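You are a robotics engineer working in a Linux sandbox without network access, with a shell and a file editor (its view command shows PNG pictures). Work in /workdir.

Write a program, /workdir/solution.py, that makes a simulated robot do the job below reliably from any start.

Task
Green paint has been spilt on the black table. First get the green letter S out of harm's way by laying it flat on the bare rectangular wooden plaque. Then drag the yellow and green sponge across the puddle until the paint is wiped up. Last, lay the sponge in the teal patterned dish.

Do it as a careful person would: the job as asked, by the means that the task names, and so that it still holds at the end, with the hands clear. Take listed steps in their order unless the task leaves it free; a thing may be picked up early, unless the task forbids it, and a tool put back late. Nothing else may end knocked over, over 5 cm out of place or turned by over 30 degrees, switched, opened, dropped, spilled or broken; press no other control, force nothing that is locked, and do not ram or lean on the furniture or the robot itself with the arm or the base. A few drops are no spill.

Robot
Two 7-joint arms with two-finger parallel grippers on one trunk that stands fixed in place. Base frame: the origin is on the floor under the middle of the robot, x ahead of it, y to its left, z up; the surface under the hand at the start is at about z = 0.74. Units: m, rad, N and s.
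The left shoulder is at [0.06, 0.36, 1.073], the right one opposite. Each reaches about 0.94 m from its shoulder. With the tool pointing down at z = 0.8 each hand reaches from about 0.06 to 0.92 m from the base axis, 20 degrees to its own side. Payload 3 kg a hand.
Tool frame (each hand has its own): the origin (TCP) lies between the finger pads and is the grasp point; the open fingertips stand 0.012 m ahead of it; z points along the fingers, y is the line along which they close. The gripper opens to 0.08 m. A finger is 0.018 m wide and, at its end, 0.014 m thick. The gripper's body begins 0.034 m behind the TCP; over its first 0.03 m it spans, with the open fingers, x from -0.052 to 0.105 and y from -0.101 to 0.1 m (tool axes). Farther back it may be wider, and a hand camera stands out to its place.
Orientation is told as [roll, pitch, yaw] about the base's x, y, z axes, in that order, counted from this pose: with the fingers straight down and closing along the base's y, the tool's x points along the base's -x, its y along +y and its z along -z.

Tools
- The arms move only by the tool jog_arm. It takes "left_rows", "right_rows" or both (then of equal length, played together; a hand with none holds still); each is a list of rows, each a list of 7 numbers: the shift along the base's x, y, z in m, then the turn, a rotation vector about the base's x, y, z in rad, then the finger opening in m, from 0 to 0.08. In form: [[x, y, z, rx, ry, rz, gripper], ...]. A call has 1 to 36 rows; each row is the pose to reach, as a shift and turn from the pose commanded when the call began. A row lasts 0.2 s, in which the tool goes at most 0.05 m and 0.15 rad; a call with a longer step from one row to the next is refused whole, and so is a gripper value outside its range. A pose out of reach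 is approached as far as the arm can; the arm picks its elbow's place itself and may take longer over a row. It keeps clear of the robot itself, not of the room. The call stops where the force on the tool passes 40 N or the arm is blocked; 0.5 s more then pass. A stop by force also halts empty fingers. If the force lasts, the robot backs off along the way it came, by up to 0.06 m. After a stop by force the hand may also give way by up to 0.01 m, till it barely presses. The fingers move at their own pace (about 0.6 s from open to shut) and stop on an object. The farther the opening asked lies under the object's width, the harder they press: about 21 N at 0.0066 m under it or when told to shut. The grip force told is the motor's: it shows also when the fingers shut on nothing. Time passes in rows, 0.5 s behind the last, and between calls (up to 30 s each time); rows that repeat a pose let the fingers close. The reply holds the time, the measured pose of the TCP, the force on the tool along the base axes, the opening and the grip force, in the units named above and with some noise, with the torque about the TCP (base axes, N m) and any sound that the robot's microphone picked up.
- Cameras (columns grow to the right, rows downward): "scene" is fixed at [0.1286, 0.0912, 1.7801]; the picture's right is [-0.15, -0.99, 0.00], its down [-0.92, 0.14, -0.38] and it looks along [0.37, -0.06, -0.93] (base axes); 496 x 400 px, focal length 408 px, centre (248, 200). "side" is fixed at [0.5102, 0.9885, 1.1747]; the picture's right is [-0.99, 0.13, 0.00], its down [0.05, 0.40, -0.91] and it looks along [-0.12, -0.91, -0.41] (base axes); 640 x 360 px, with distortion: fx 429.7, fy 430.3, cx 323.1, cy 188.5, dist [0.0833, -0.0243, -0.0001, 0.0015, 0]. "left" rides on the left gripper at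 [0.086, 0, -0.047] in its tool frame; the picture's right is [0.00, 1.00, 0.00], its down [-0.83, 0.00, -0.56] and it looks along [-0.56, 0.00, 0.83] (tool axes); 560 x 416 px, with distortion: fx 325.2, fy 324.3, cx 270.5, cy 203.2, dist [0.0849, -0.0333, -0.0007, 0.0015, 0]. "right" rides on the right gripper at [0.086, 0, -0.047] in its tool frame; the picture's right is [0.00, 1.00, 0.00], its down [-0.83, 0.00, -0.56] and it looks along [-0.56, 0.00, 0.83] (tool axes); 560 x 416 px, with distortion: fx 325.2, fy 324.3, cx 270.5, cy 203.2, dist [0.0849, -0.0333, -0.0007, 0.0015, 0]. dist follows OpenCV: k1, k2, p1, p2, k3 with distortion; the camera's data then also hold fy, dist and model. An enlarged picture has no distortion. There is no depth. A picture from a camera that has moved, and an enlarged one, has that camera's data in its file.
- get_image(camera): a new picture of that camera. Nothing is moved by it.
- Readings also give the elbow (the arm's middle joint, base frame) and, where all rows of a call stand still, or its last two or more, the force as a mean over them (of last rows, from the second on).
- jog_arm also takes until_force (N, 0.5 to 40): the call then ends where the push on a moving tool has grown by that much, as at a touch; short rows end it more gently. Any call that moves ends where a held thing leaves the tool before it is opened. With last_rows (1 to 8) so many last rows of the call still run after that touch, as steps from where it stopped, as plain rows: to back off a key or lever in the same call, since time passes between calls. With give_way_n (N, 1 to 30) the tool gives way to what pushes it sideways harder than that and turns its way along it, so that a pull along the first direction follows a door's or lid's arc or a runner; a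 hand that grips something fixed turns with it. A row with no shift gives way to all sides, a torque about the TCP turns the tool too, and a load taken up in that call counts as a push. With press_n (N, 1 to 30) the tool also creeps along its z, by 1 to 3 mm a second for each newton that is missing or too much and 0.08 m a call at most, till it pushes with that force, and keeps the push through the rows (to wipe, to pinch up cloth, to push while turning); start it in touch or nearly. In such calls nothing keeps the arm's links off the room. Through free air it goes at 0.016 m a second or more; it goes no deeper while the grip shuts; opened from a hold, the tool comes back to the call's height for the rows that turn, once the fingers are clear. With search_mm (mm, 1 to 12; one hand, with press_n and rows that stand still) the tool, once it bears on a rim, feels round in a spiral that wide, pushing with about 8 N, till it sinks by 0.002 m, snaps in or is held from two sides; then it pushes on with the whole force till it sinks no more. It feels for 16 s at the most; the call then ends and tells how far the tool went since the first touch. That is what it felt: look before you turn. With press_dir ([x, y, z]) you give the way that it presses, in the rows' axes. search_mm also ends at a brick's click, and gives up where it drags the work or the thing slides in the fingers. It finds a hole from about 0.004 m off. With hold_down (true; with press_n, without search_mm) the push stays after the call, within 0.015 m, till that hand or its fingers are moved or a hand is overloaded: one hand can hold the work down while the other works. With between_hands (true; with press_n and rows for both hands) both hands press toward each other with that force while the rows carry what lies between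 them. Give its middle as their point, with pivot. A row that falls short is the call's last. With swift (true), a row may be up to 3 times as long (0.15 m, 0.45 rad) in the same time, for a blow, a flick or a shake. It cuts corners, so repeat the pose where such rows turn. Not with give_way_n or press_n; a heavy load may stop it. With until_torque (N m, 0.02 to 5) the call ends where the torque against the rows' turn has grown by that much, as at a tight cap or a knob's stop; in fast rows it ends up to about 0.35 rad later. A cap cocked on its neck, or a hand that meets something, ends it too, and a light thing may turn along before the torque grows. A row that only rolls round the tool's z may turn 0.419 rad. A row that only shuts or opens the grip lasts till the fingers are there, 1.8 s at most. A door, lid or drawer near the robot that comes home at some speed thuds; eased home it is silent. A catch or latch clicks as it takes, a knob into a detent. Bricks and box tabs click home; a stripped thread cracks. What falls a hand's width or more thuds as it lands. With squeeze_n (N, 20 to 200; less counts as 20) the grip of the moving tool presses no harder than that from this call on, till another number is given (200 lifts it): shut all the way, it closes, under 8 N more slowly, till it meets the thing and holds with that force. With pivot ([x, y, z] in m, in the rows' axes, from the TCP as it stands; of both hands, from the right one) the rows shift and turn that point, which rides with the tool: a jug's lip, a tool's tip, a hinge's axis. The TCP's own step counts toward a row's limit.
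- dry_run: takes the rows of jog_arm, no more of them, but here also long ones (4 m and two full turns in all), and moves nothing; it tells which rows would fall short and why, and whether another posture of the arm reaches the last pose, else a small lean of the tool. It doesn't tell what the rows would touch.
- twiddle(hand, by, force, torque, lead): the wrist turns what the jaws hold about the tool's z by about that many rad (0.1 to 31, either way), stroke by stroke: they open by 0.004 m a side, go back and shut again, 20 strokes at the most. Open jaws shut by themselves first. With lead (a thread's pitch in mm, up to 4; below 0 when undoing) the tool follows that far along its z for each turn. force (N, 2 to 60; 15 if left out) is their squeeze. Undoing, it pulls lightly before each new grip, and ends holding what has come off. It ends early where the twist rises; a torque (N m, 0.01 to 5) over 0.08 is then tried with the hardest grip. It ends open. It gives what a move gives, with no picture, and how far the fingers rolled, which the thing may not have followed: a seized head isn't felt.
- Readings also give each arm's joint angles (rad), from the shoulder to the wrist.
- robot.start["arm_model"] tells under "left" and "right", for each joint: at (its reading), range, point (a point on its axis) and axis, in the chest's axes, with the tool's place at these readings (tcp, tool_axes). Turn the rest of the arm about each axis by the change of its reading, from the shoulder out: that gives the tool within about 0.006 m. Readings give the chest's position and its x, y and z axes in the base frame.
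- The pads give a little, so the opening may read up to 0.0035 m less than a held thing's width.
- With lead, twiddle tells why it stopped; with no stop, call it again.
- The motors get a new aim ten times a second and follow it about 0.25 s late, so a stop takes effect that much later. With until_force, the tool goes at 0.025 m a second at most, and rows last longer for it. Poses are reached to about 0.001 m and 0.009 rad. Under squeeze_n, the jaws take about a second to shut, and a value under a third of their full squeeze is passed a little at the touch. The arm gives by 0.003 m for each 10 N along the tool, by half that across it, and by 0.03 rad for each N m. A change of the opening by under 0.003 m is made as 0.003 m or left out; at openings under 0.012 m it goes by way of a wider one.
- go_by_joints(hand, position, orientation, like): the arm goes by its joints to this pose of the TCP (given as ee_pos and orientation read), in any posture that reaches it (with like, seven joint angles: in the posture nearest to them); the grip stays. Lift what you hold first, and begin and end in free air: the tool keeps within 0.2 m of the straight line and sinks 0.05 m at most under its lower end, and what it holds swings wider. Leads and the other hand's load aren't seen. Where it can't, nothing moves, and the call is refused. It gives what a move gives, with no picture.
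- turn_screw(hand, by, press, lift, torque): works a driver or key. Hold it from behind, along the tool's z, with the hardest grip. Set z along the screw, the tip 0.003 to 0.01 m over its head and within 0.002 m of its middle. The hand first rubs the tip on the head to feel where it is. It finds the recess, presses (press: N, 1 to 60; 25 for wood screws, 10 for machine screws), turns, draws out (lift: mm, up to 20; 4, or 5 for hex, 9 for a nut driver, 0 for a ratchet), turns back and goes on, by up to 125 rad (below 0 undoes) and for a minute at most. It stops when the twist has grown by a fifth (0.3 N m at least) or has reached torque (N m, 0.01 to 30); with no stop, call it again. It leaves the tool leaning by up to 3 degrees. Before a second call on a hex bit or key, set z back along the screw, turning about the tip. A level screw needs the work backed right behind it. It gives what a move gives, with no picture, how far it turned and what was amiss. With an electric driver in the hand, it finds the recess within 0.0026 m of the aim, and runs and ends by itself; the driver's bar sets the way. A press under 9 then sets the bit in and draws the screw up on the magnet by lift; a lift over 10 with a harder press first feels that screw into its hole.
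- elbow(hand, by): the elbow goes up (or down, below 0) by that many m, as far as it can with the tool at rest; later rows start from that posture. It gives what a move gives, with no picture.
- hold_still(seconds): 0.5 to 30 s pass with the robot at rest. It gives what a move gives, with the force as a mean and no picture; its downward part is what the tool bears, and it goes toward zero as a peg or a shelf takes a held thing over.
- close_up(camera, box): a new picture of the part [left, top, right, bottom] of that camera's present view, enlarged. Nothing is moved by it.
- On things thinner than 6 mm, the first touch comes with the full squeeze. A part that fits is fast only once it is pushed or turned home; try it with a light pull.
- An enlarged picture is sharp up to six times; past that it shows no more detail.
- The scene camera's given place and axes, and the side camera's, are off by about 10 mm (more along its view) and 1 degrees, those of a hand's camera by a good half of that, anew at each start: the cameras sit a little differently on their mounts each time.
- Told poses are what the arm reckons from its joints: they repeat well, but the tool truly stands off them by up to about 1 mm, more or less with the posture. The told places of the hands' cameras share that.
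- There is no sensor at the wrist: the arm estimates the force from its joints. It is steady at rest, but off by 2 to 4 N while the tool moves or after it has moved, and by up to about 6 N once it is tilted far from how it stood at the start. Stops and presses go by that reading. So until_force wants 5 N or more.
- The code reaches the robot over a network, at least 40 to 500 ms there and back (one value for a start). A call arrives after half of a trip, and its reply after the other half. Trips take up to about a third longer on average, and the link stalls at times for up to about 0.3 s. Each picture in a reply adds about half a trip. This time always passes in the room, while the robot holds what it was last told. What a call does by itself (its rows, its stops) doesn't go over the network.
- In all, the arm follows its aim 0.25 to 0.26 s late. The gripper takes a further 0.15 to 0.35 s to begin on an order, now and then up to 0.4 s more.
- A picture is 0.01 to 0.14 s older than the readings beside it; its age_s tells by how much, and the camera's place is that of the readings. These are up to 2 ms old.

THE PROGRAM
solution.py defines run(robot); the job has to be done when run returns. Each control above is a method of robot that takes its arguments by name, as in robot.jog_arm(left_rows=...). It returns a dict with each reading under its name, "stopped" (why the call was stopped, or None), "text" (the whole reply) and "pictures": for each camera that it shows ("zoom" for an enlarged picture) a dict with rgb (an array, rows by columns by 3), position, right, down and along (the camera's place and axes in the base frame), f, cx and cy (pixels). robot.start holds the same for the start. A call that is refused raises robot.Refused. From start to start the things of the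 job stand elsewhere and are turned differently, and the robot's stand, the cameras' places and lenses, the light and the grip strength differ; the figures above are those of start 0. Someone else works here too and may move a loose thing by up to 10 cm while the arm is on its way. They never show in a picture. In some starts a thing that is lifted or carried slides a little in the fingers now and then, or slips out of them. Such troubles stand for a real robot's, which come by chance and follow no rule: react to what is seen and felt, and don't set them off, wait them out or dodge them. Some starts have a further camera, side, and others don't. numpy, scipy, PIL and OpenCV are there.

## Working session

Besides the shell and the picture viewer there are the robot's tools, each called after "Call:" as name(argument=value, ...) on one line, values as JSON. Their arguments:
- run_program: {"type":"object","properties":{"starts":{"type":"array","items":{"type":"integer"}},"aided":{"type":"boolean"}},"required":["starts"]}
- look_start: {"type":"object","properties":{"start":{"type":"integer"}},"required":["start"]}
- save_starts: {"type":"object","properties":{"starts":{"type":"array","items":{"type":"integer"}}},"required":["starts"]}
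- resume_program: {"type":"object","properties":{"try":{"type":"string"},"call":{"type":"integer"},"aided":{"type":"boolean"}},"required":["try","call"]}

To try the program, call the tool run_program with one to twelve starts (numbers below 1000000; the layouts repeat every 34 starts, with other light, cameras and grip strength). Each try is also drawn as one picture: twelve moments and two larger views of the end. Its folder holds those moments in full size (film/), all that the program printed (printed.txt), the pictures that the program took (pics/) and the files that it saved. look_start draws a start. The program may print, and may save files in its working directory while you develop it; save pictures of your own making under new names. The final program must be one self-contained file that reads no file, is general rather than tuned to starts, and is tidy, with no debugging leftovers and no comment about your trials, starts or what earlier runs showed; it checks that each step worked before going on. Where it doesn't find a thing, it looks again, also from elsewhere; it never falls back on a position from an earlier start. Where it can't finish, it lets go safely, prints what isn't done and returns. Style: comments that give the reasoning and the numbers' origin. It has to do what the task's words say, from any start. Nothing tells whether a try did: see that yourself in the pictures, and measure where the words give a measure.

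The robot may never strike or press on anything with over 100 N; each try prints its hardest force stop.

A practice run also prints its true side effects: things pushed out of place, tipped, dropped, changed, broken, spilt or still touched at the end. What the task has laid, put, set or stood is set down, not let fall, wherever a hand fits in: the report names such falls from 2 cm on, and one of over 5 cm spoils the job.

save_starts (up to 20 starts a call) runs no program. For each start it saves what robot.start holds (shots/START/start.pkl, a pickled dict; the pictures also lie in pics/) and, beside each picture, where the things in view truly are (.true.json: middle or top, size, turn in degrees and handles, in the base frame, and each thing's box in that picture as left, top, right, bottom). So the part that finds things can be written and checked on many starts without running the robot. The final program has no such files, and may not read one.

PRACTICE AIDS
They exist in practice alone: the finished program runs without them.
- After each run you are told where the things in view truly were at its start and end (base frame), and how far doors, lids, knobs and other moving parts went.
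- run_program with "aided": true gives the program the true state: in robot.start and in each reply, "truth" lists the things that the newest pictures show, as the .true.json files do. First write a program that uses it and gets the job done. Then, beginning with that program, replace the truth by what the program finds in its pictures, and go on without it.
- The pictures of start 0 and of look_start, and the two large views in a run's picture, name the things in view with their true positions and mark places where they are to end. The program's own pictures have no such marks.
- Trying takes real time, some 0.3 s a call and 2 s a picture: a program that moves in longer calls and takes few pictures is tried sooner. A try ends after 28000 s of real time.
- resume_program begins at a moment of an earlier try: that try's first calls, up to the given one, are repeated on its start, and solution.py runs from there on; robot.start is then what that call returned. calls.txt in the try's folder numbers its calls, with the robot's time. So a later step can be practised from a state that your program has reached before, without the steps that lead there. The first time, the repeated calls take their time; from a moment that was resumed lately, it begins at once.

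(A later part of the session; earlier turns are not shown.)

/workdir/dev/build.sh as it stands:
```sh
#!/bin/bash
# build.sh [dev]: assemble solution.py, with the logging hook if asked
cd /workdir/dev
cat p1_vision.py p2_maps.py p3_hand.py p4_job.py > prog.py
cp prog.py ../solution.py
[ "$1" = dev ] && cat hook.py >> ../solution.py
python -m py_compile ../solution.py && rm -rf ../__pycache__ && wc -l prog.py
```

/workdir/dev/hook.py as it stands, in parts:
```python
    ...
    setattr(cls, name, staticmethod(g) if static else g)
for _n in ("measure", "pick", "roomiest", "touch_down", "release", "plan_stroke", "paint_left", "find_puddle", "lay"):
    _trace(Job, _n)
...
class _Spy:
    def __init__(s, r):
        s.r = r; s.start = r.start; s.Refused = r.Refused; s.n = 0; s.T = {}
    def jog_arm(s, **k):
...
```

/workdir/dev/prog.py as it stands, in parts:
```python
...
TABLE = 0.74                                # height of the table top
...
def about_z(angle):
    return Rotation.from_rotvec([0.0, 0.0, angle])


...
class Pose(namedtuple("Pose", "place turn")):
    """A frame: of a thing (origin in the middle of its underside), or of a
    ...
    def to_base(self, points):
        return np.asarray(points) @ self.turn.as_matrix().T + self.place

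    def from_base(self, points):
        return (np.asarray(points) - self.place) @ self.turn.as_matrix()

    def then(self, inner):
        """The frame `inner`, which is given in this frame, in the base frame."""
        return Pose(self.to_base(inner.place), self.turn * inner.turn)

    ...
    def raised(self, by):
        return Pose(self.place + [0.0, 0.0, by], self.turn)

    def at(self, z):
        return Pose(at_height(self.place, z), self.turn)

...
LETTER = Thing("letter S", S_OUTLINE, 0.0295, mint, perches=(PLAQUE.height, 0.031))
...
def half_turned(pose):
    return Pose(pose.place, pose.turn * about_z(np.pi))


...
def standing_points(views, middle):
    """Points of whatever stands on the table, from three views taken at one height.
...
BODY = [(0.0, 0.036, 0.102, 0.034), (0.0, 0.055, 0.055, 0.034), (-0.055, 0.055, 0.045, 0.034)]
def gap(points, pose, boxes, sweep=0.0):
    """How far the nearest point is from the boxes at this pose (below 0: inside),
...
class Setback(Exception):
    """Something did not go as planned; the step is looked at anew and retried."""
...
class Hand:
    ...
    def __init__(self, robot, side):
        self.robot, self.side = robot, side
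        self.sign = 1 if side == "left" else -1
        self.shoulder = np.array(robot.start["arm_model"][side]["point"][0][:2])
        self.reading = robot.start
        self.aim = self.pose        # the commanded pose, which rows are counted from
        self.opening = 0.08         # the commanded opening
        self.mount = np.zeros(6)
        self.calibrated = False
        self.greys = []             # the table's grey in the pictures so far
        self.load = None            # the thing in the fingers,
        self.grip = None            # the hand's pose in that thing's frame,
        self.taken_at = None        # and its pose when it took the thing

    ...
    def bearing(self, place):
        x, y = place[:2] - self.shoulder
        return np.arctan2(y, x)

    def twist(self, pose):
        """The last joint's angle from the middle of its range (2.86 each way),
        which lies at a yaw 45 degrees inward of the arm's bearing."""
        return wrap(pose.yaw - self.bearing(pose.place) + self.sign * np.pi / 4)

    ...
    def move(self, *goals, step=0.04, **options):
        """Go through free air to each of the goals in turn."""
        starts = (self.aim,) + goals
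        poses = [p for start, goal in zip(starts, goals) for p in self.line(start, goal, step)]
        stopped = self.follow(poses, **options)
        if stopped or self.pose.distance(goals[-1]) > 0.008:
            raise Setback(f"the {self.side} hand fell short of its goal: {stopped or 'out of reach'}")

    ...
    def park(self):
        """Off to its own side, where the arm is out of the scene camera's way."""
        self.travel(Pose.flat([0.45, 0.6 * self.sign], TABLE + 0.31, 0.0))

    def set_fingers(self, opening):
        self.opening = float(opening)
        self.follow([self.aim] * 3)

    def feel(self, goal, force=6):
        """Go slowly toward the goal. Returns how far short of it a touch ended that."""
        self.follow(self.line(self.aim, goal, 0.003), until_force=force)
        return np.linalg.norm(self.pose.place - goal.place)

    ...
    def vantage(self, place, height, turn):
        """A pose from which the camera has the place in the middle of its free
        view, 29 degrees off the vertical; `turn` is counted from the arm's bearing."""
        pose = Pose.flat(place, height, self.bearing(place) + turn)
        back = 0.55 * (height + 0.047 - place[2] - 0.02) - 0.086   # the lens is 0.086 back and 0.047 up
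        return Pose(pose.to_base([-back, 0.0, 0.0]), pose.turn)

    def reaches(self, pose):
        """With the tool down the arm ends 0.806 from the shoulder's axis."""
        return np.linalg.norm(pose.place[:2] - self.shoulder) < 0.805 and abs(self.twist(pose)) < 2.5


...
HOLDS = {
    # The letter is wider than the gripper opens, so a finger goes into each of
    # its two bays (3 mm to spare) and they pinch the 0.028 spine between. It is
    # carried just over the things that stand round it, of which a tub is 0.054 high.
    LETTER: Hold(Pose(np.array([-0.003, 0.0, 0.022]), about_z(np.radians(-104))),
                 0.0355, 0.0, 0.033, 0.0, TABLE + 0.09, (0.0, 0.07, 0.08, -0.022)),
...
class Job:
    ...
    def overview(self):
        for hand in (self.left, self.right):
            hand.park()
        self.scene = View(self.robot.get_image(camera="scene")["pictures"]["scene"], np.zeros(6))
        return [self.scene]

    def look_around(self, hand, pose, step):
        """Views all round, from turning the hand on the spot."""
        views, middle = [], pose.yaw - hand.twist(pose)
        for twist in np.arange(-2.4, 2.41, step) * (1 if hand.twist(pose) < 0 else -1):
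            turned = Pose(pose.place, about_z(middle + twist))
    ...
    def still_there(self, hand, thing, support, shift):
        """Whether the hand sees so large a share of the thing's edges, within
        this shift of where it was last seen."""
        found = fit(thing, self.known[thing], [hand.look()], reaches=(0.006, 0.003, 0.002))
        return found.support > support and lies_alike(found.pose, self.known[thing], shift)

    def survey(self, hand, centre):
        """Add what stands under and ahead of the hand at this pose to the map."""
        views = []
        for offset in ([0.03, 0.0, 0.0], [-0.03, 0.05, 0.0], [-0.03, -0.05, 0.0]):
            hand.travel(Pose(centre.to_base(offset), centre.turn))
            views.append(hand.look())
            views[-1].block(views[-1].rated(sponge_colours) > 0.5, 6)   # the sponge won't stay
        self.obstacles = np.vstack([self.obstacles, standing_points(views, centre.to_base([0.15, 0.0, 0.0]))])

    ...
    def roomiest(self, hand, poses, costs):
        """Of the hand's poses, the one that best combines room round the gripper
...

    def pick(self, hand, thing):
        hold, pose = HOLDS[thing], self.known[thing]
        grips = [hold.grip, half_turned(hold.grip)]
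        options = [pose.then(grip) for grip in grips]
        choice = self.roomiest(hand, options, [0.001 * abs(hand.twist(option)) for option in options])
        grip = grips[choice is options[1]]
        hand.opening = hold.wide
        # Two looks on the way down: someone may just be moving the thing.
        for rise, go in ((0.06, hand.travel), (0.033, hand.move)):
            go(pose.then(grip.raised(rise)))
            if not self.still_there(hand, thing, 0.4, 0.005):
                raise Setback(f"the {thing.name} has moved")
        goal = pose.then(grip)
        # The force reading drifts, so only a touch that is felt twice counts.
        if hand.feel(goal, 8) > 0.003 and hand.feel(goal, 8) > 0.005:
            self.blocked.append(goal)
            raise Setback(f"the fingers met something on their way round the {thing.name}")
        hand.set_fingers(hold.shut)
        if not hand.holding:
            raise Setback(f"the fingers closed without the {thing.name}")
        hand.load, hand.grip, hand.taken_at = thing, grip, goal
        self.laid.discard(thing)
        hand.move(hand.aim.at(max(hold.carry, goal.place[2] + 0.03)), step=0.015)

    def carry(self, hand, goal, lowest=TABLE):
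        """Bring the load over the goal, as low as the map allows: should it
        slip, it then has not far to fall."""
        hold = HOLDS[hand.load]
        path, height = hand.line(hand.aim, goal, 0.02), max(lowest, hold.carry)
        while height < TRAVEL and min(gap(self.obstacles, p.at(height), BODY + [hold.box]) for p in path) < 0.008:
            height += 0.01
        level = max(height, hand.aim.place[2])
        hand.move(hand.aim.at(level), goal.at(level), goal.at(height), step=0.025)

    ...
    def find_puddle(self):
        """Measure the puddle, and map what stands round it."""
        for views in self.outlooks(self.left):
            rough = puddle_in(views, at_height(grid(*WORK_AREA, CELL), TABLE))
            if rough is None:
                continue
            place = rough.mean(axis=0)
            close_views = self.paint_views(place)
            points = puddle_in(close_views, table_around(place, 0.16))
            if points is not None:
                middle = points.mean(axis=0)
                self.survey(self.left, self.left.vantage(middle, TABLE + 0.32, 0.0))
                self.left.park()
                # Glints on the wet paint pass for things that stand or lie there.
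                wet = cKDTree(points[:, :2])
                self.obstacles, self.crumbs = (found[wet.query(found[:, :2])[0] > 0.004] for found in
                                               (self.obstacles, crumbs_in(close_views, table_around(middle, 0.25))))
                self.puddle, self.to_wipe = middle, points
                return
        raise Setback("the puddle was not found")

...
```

```bash
cd /workdir/dev; python - <<'EOF'
s=open('p3_hand.py').read()
s=s.replace('''        self.shoulder = np.array(robot.start["arm_model"][side]["point"][0][:2])
''','''        self.shoulder = np.add(robot.start["chest position"], robot.start["arm_model"][side]["point"][0])
''')
s=s.replace('''        x, y = place[:2] - self.shoulder
''','''        x, y, _ = place - self.shoulder
''')
s=s.replace('''        return Pose(pose.to_base([-back, 0.0, 0.0]), pose.turn)

    def reaches(self, pose):
        """With the tool down the arm ends 0.806 from the shoulder's axis."""
        return np.linalg.norm(pose.place[:2] - self.shoulder) < 0.805 and abs(self.twist(pose)) < 2.5
''','''        return self.drawn_in(Pose(pose.to_base([-back, 0.0, 0.0]), pose.turn), 0.01)

    def spare_reach(self, pose):
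        """By the arm's model the wrist's centre gets 0.719 from the shoulder,
        and the TCP lies 0.088 across and 0.207 along the tool from there."""
        x, y, z = pose.from_base(self.shoulder)
        return 0.719 - np.hypot(np.hypot(x, y) - 0.088, z - 0.207)

    def reaches(self, pose):
        return self.spare_reach(pose) > 0.005 and abs(self.twist(pose)) < 2.5

    def drawn_in(self, pose, spare):
        """The pose, moved toward the shoulder if it has less than this reach to spare."""
        lacking = max(spare - self.spare_reach(pose), 0.0)
        return Pose(pose.place - about_z(self.bearing(pose.place)).apply([lacking, 0.0, 0.0]), pose.turn)
''')
open('p3_hand.py','w').write(s)

s=open('p4_job.py').read()
s=s.replace('''        views = []
        for offset in ([0.03, 0.0, 0.0], [-0.03, 0.05, 0.0], [-0.03, -0.05, 0.0]):''','''        centre, views = hand.drawn_in(centre, 0.04), []
        for offset in ([0.03, 0.0, 0.0], [-0.03, 0.05, 0.0], [-0.03, -0.05, 0.0]):''')
old=s[s.index("    def pick(self, hand, thing):"):s.index("    def carry(self")]
new='''    def reach_round(self, hand, thing, grip, opening):
        """Bring the fingers down to this pose in the thing's frame, or to the
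        same turned half round. Returns the one that was taken."""
        pose, grips = self.known[thing], [grip, half_turned(grip)]
        goals = [pose.then(option) for option in grips]
        goal = self.roomiest(hand, goals, [0.001 * abs(hand.twist(option)) for option in goals])
        grip, hand.opening = grips[goal is goals[1]], opening
        # Two looks on the way down: someone may just be moving the thing.
        for rise, go in ((0.06, hand.travel), (0.033, hand.move)):
            go(pose.then(grip.raised(rise)))
            if not self.still_there(hand, thing, 0.4, 0.005):
                raise Setback(f"the {thing.name} has moved")
        # The force reading drifts, so only a touch that is felt twice counts.
        if hand.feel(goal, 8) > 0.003 and hand.feel(goal, 8) > 0.005:
            self.blocked.append(goal)
            raise Setback(f"the fingers met something on their way round the {thing.name}")
        return grip

    def pick(self, hand, thing):
        hold = HOLDS[thing]
        grip = self.reach_round(hand, thing, hold.grip, hold.wide)
        hand.set_fingers(hold.shut)
        if not hand.holding:
            raise Setback(f"the fingers closed without the {thing.name}")
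        hand.load, hand.grip, hand.taken_at = thing, grip, self.known[thing].then(grip)
        self.laid.discard(thing)
        hand.move(hand.aim.at(max(hold.carry, hand.aim.place[2] + 0.03)), step=0.015)

    def can_pick(self, hand, thing):
        pose = self.known[thing].then(HOLDS[thing].grip)
        return any(hand.reaches(p) and gap(self.obstacles, p, BODY) > 0 for p in (pose, half_turned(pose)))

    def draw_letter_near(self, hand):
        """Slide the letter 0.05 toward the robot, with one finger hooked into its
        nearer bay. That, and a lean of 10 degrees, give the hand 0.08 more reach."""
        hold, opening = HOLDS[LETTER], 0.055   # the other finger then clears the letter's end
        side = np.sign(self.known[LETTER].then(hold.grip).from_base(hand.shoulder)[1])
        # A finger's middle lies 0.007 beyond the opening. It goes 0.011 deep.
        bay = hold.grip.then(Pose(np.array([0.0, side * (hold.wide / 2 + 0.007), 0.002]),
                                  Rotation.from_rotvec([-side * np.radians(10), 0.0, 0.0])))
        self.reach_round(hand, LETTER, Pose(bay.to_base([0.0, side * (opening / 2 + 0.007), 0.006]), bay.turn), opening)
        hand.feel(Pose(hand.aim.place - [0.055, 0.0, 0.0], hand.aim.turn), 10)
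        hand.move(hand.aim.raised(0.04), step=0.008)

'''
s=s.replace(old,new)
s=s.replace('''                hand.park()
                return True
            self.pick(hand, LETTER)
''','''                hand.park()
                return True
            self.survey(hand, hand.vantage(letter.place, TABLE + 0.32, 0.0), afresh=True)
            if not self.can_pick(hand, LETTER):
                self.draw_letter_near(hand)
                return False
            self.pick(hand, LETTER)
''')
s=s.replace("self.survey(self.left, self.left.vantage(middle, TABLE + 0.32, 0.0))","self.survey(self.left, self.left.vantage(middle, TABLE + 0.32, 0.0), afresh=True)")
s=s.replace('''    def survey(self, hand, centre):
        """Add what stands under and ahead of the hand at this pose to the map."""''','''    def survey(self, hand, centre, afresh=False):
        """Add what stands under and ahead of the hand at this pose to the map, or start a new one."""''')
s=s.replace('''        self.obstacles = np.vstack([self.obstacles, standing_points(views, centre.to_base([0.15, 0.0, 0.0]))])''','''        points = standing_points(views, centre.to_base([0.15, 0.0, 0.0]))
        self.obstacles = points if afresh else np.vstack([self.obstacles, points])''')
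open('p4_job.py','w').write(s)
EOF
grep -n "bearing(" p*.py | grep -v prog.py
```

```text
p3_hand.py:43:    def bearing(self, place):
p3_hand.py:50:        return wrap(pose.yaw - self.bearing(pose.place) + self.sign * np.pi / 4)
p3_hand.py:54:        yaws = [self.bearing(p.place) - self.sign * np.pi / 4 + self.twist(p) for p in (start, goal)]
p3_hand.py:134:        pose = Pose.flat(place, height, self.bearing(place) + turn)
p3_hand.py:150:        return Pose(pose.place - about_z(self.bearing(pose.place)).apply([lacking, 0.0, 0.0]), pose.turn)
p4_job.py:381:        self.survey(hand, Pose.flat(place, TABLE + 0.43, hand.bearing(place)))
```

```bash
cd /workdir/dev; python - <<'EOF'
s=open('hook.py').read()
s=s.replace('''        s.r = r; s.start = r.start;''','''        s.r = r; s.start = r.start if "arm_model" in r.start else dict(r.start, arm_model={"left": {"point": [[.06, .36, 0]]}, "right": {"point": [[.06, -.36, 0]]}});''')
s=s.replace('"find_puddle", "lay"):','"find_puddle", "lay", "can_pick", "draw_letter_near"):')
open('hook.py','w').write(s)
EOF
./build.sh dev; sed -n 10,30p ../runs/012_start29/calls.txt | cut -c1-150; sed -n 14,34p ../runs/012_start29/dev_log.txt | cut -c1-200
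```

```text
1143 prog.py
10 27.0 s jog_arm
11 27.2 s get_image
12 31.9 s jog_arm
13 32.1 s get_image
14 36.6 s jog_arm
15 36.8 s get_image
16 38.1 s jog_arm
17 40.2 s jog_arm
18 45.7 s jog_arm
19 45.9 s get_image
20 49.7 s jog_arm
21 53.5 s jog_arm
22 53.7 s get_image
23 57.5 s jog_arm
24 61.2 s jog_arm
25 61.4 s get_image
26 65.2 s jog_arm
27 68.8 s jog_arm
28 69.0 s get_image
29 72.8 s jog_arm
30 76.4 s jog_arm
   measure . left letter S [0.7445 0.0273 0.74  ] -> Fit(P(0.7392 0.0250 0.7400 y0.1 t0.0) s0.83 e2.37)
10 t27.0 left 29  [0.4829, 0.3792, 0.98] [0.0, 0.002, 0.272] F [0.8, 1.4, -0.1] 0.0799 0.1 
11 picture left
12 t31.9 left 19  [0.5222, 0.4239, 0.9307] [0.002, 0.0, -1.131] F [-1.4, 0.3, 0.9] 0.0799 0.0 
13 picture left
   measure . left plaque [0.5413 0.3958 0.74  ] -> Fit(P(0.5368 0.3941 0.7400 y-1.7 t0.0) s0.84 e1.68)
   roomiest . left [P(0.7362 0.0250 0.7620 y-103.9 t0.0), P(0.7362 0.0250 0.7620 y76.1 t0.0)] [0.0006, 0.0026] -> P(0.7362 0.0250 0.7620 y-103.9 t0.0)
14 t36.6 left 17  [0.7365, 0.0247, 0.8223] [0.002, -0.002, -1.817] F [0.5, 2.3, 2.1] 0.0355 0.0 
15 picture left
      TRUTH daisy letter [0.779, -0.01, 0.758] -90.0 0
   still? letter S Fit(P(0.7409 0.0317 0.7400 y-2.9 t0.0) s0.06 e0.05) shift 0.0069
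   pick . left letter S RAISED the letter S has moved
16 t38.1 left 2  [0.7367, 0.0251, 0.8398] [0.002, 0.0, -1.817] F [1.0, 1.5, -0.5] 0.0355 0.1 
17 t40.2 left 3  [0.7367, 0.0251, 0.8399] [0.002, -0.002, -1.817] F [0.8, 1.2, -0.8] 0.0795 0.0 
18 t45.7 left 24  [0.6806, 0.041, 0.9797] [-0.002, 0.005, -0.262] F [0.8, 0.4, 1.2] 0.0795 0.0 
19 picture left
      TRUTH daisy letter [0.815, -0.039, 0.758] -89.0 0
20 t49.7 left 19  [0.7777, 0.0091, 0.9719] [-0.004, 0.0, -1.276] F [-0.5, 2.0, 0.1] 0.0795 0.1 
   measure . left letter S [0.7392 0.025  0.74  ] RAISED the left hand fell short of its goal: out of reach
21 t53.5 left 15  [0.6808, 0.0409, 0.9803] [0.003, -0.002, -0.257] F [0.1, 2.5, 0.2] 0.0795 0.1 
22 picture left
```

Call:
resume_program(try="012_start29", call=18, aided=true)

```text
start 29: the program ran to its end; ended at 528 s after 198 calls; force stops 0; side effects: none; picture: runs/013_start29/film.png
truly, at the start (base frame, m): daisy letter middle [0.738, 0.024, 0.758], turned -90.0 degrees; bare plaque middle [0.536, 0.393, 0.749], turned -2.0 degrees; sponge middle [0.497, -0.146, 0.756]; patterned dish top [0.556, -0.384, 0.745], turned 114.0 degrees; patterned dish middle [0.556, -0.384, 0.75], turned 114.0 degrees; filler crumb middle [0.569, 0.202, 0.741], turned -90.0 degrees; stencilled serif letter middle [0.613, 0.156, 0.755], turned -90.0 degrees; filler crumb middle [0.712, -0.082, 0.741], turned -39.0 degrees; flowered mug middle [0.811, -0.145, 0.791], turned -154.0 degrees; mosaic letter middle [0.718, 0.322, 0.755], turned -90.0 degrees; tub lid middle [0.804, 0.16, 0.789], turned -144.0 degrees; stencilled tee letter middle [0.715, 0.449, 0.755], turned -90.0 degrees; filler tub middle [0.804, 0.16, 0.765], turned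 -144.0 degrees
truly, at the end (base frame, m): daisy letter middle [0.536, 0.394, 0.776], turned -88.0 degrees; bare plaque middle [0.536, 0.393, 0.749], turned -2.0 degrees; sponge middle [0.552, -0.377, 0.761]; patterned dish top [0.556, -0.384, 0.745], turned 114.0 degrees; filler crumb middle [0.636, 0.539, 0.741], turned 14.0 degrees; patterned dish middle [0.556, -0.384, 0.75], turned 114.0 degrees; stencilled tee letter middle [0.715, 0.449, 0.755], turned -90.0 degrees
truly, parts that move: phone cover turns from 0 (shut) to 175 (open) degrees: -0 at the start, -0 to -0 on the way, -0 at the end
paint left: 11.6 cm2
paint left: 0.0 cm2
Done.
```

```bash
cd /workdir/dev; sed -n 1,95p ../runs/013_start29/dev_log.txt | cut -c1-190
```

```text
1 t50.1 left 18  [0.45, 0.6002, 1.0506] [0.0, -0.004, 0.003] F [0.2, 0.7, 0.3] 0.0795 0.0 
2 t51.5 right 3  [0.4498, -0.5998, 1.0501] [0.0, 0.0, 0.005] F [0.5, 0.3, -0.9] 0.0799 0.1 
3 picture scene
      TRUTH daisy letter [0.815, -0.039, 0.758] -89.0 0
      TRUTH bare plaque [0.536, 0.393, 0.749] -2.0 0
      TRUTH sponge [0.497, -0.146, 0.756] None None
      TRUTH patterned dish [0.556, -0.384, 0.75] 114.0 0
4 t57.1 left 20  [0.7428, -0.0265, 0.9999] [0.002, -0.001, -0.077] F [0.6, 0.6, 1.1] 0.0795 0.0 
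5 picture left
6 t61.0 left 13  [0.7668, 0.002, 0.9508] [0.004, 0.0, -0.991] F [-1.4, -0.5, 0.5] 0.0795 0.0 
7 picture left
8 t65.2 left 14  [0.7697, -0.0019, 0.9009] [0.002, -0.005, -1.885] F [-0.2, 1.3, 0.9] 0.0795 0.1 
9 picture left
   measure . left letter S [ 0.8203 -0.035   0.74  ] -> Fit(P(0.8152 -0.0377 0.7400 y0.7 t0.0) s0.81 e2.31)
10 t72.8 left 29  [0.4829, 0.3802, 0.9802] [-0.002, -0.009, 0.281] F [0.0, -0.1, 0.1] 0.0795 0.0 
11 picture left
12 t77.7 left 19  [0.522, 0.4241, 0.9307] [0.002, -0.004, -1.124] F [0.5, 0.9, 0.7] 0.0795 0.0 
13 picture left
   measure . left plaque [0.5414 0.3968 0.74  ] -> Fit(P(0.5362 0.3945 0.7400 y-2.0 t0.0) s0.94 e1.89)
14 t82.0 left 15  [0.7405, 0.0011, 1.0597] [0.002, -0.007, -0.484] F [0.4, 2.2, 0.4] 0.0795 0.1 
15 picture left
16 t84.0 left 4  [0.7108, 0.0733, 1.0596] [0.002, -0.009, -0.484] F [-0.2, 1.1, -0.9] 0.0795 0.0 
17 picture left
18 t86.2 left 5  [0.6643, -0.0153, 1.06] [0.002, -0.007, -0.484] F [0.7, 0.4, 0.3] 0.0795 0.0 
19 picture left
   can_pick . left letter S -> False
   roomiest . left [P(0.7540 -0.0240 0.7639 y-103.3 t10.0), P(0.7540 -0.0240 0.7639 y76.7 t10.0)] [0.0005, 0.0026] -> P(0.7540 -0.0240 0.7639 y-103.3 t10.0)
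20 t94.4 left 23  [0.7539, -0.0243, 0.8243] [0.173, -0.005, -1.798] F [0.7, 1.4, 0.4] 0.0555 0.0 
21 picture left
   still? letter S Fit(P(0.8146 -0.0368 0.7400 y0.7 t0.0) s0.78 e0.56) shift 0.0011
22 t95.8 left 1  [0.7539, -0.0242, 0.7964] [0.171, -0.005, -1.798] F [0.4, 2.1, 0.3] 0.0555 0.1 
23 picture left
   still? letter S Fit(P(0.8140 -0.0363 0.7400 y0.8 t0.0) s0.71 e0.35) shift 0.0018
24 t99.3 left 12 {'until_force': 8} [0.7543, -0.0241, 0.7643] [0.173, -0.005, -1.798] F [0.2, 0.8, 1.5] 0.0555 0.0 
   feel left P(0.7540 -0.0240 0.7639 y-103.3 t10.0) 8 -> 0.0005
25 t103.8 left 19 {'until_force': 10} [0.6992, -0.024, 0.7644] [0.173, -0.005, -1.8] F [-1.3, 1.8, 2.4] 0.0555 0.1 
   feel left P(0.6990 -0.0240 0.7639 y-103.3 t10.0) 10 -> 0.0005
26 t105.7 left 6  [0.6988, -0.0239, 0.8036] [0.173, -0.005, -1.798] F [-1.2, 1.2, -0.4] 0.0555 0.0 
   draw_letter_near . left -> None
27 t107.0 left 3  [0.699, -0.0236, 0.8398] [0.171, -0.005, -1.798] F [-0.5, 0.2, -0.3] 0.0555 0.0 
28 t108.7 left 3  [0.6991, -0.0237, 0.8401] [0.171, -0.005, -1.798] F [-0.7, 0.4, -0.3] 0.0795 0.1 
29 t114.4 left 25  [0.7516, -0.0178, 0.98] [0.002, -0.007, -0.286] F [-1.1, 1.8, 1.1] 0.0795 0.2 
30 picture left
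      TRUTH daisy letter [0.763, -0.036, 0.758] -87.0 0
31 t119.6 left 19  [0.7677, -0.0009, 0.9307] [0.002, -0.009, -1.71] F [-0.5, 0.6, -0.4] 0.0795 0.1 
32 picture left
   measure . left letter S [ 0.8152 -0.0377  0.74  ] -> Fit(P(0.7637 -0.0347 0.7400 y3.2 t0.0) s0.83 e1.62)
33 t126.6 left 26  [0.4776, 0.3777, 0.9802] [-0.003, -0.007, 0.275] F [-0.1, 0.7, 0.1] 0.0795 0.1 
34 picture left
35 t131.6 left 19  [0.5227, 0.4239, 0.9302] [-0.002, -0.003, -1.128] F [-0.3, 0.5, 1.5] 0.0795 0.1 
36 picture left
   measure . left plaque [0.5362 0.3945 0.74  ] -> Fit(P(0.5362 0.3944 0.7400 y-2.0 t0.0) s0.92 e1.84)
37 t135.8 left 14  [0.6988, 0.0014, 1.0596] [-0.002, -0.002, -0.51] F [-0.7, 1.9, 0.5] 0.0795 0.1 
38 picture left
39 t137.7 left 4  [0.6702, 0.0747, 1.0605] [-0.002, -0.003, -0.51] F [0.7, 0.8, -0.3] 0.0795 0.0 
40 picture left
41 t139.9 left 5  [0.6223, -0.0124, 1.0605] [0.0, -0.002, -0.51] F [0.2, 0.8, -0.5] 0.0795 0.1 
42 picture left
   can_pick . left letter S -> False
   roomiest . left [P(0.7020 -0.0237 0.7639 y-100.8 t10.0), P(0.7020 -0.0237 0.7639 y79.2 t10.0)] [0.0004, 0.0027] -> P(0.7020 -0.0237 0.7639 y-100.8 t10.0)
43 t147.7 left 22  [0.7022, -0.0236, 0.8244] [0.173, -0.005, -1.759] F [-1.0, 1.4, 1.8] 0.0555 0.1 
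44 picture left
   still? letter S Fit(P(0.7626 -0.0341 0.7400 y3.2 t0.0) s0.82 e0.57) shift 0.0013
45 t149.1 left 1  [0.7019, -0.0235, 0.7971] [0.173, -0.005, -1.759] F [-0.9, 0.9, 1.1] 0.0555 0.1 
46 picture left
   still? letter S Fit(P(0.7615 -0.0336 0.7400 y2.9 t0.0) s0.70 e0.34) shift 0.0024
47 t152.4 left 11 {'until_force': 8} [0.7018, -0.0234, 0.7643] [0.173, -0.005, -1.759] F [-0.7, 0.2, 1.3] 0.0555 0.1 
   feel left P(0.7020 -0.0237 0.7639 y-100.8 t10.0) 8 -> 0.0005
48 t156.9 left 19 {'until_force': 10} [0.6474, -0.0241, 0.7641] [0.173, -0.005, -1.759] F [1.6, 2.0, 2.3] 0.0555 0.1 
   feel left P(0.6470 -0.0237 0.7639 y-100.8 t10.0) 10 -> 0.0006
49 t158.8 left 6  [0.647, -0.0239, 0.804] [0.171, -0.005, -1.759] F [-0.4, 2.2, 1.4] 0.0555 0.0 
   draw_letter_near . left -> None
50 t160.1 left 3  [0.6468, -0.0238, 0.8396] [0.173, -0.005, -1.759] F [-0.1, 2.3, 0.0] 0.0555 0.1 
51 t161.8 left 3  [0.6468, -0.0239, 0.84] [0.173, -0.005, -1.759] F [0.1, 2.1, 0.3] 0.0795 0.0 
52 t167.5 left 25  [0.7062, -0.0158, 0.9801] [0.002, -0.002, -0.307] F [-0.3, 0.8, 0.3] 0.0795 0.0 
53 picture left
      TRUTH daisy letter [0.712, -0.034, 0.758] -85.0 0
54 t172.7 left 19  [0.7189, 0.0001, 0.9299] [0.0, -0.002, -1.737] F [-0.3, 2.0, 1.2] 0.0795 0.0 
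55 picture left
   measure . left letter S [ 0.7637 -0.0347  0.74  ] -> Fit(P(0.7128 -0.0322 0.7400 y4.9 t0.0) s0.81 e1.55)
56 t179.8 left 26  [0.478, 0.3775, 0.9805] [0.0, -0.007, 0.276] F [-1.7, 0.4, 2.3] 0.0795 0.0 
57 picture left
58 t184.9 left 19  [0.5225, 0.4239, 0.9305] [-0.002, -0.002, -1.126] F [0.5, -0.2, -0.5] 0.0795 0.1 
59 picture left
   measure . left plaque [0.5362 0.3944 0.74  ] -> Fit(P(0.5362 0.3944 0.7400 y-2.0 t0.0) s1.00 e2.00)
60 t189.1 left 14  [0.6486, 0.0062, 1.0602] [-0.003, -0.002, -0.536] F [-0.1, 1.4, 0.7] 0.0795 0.1 
61 picture left
62 t190.9 left 4  [0.6233, 0.0802, 1.0607] [-0.003, -0.004, -0.536] F [-1.5, 0.7, -0.3] 0.0795 0.1 
63 picture left
64 t193.0 left 5  [0.5716, -0.0054, 1.0603] [-0.002, -0.004, -0.536] F [-0.6, 1.5, 0.4] 0.0795 0.0 
65 picture left
   can_pick . left letter S -> True
   roomiest . left [P(0.7099 -0.0324 0.7620 y-99.1 t0.0), P(0.7099 -0.0324 0.7620 y80.9 t0.0)] [0.0004, 0.0027] -> P(0.7099 -0.0324 0.7620 y-99.1 t0.0)
66 t201.1 left 19  [0.7105, -0.0323, 0.8234] [0.003, -0.004, -1.721] F [-0.8, 0.6, 0.7] 0.0355 0.1 
67 picture left
```

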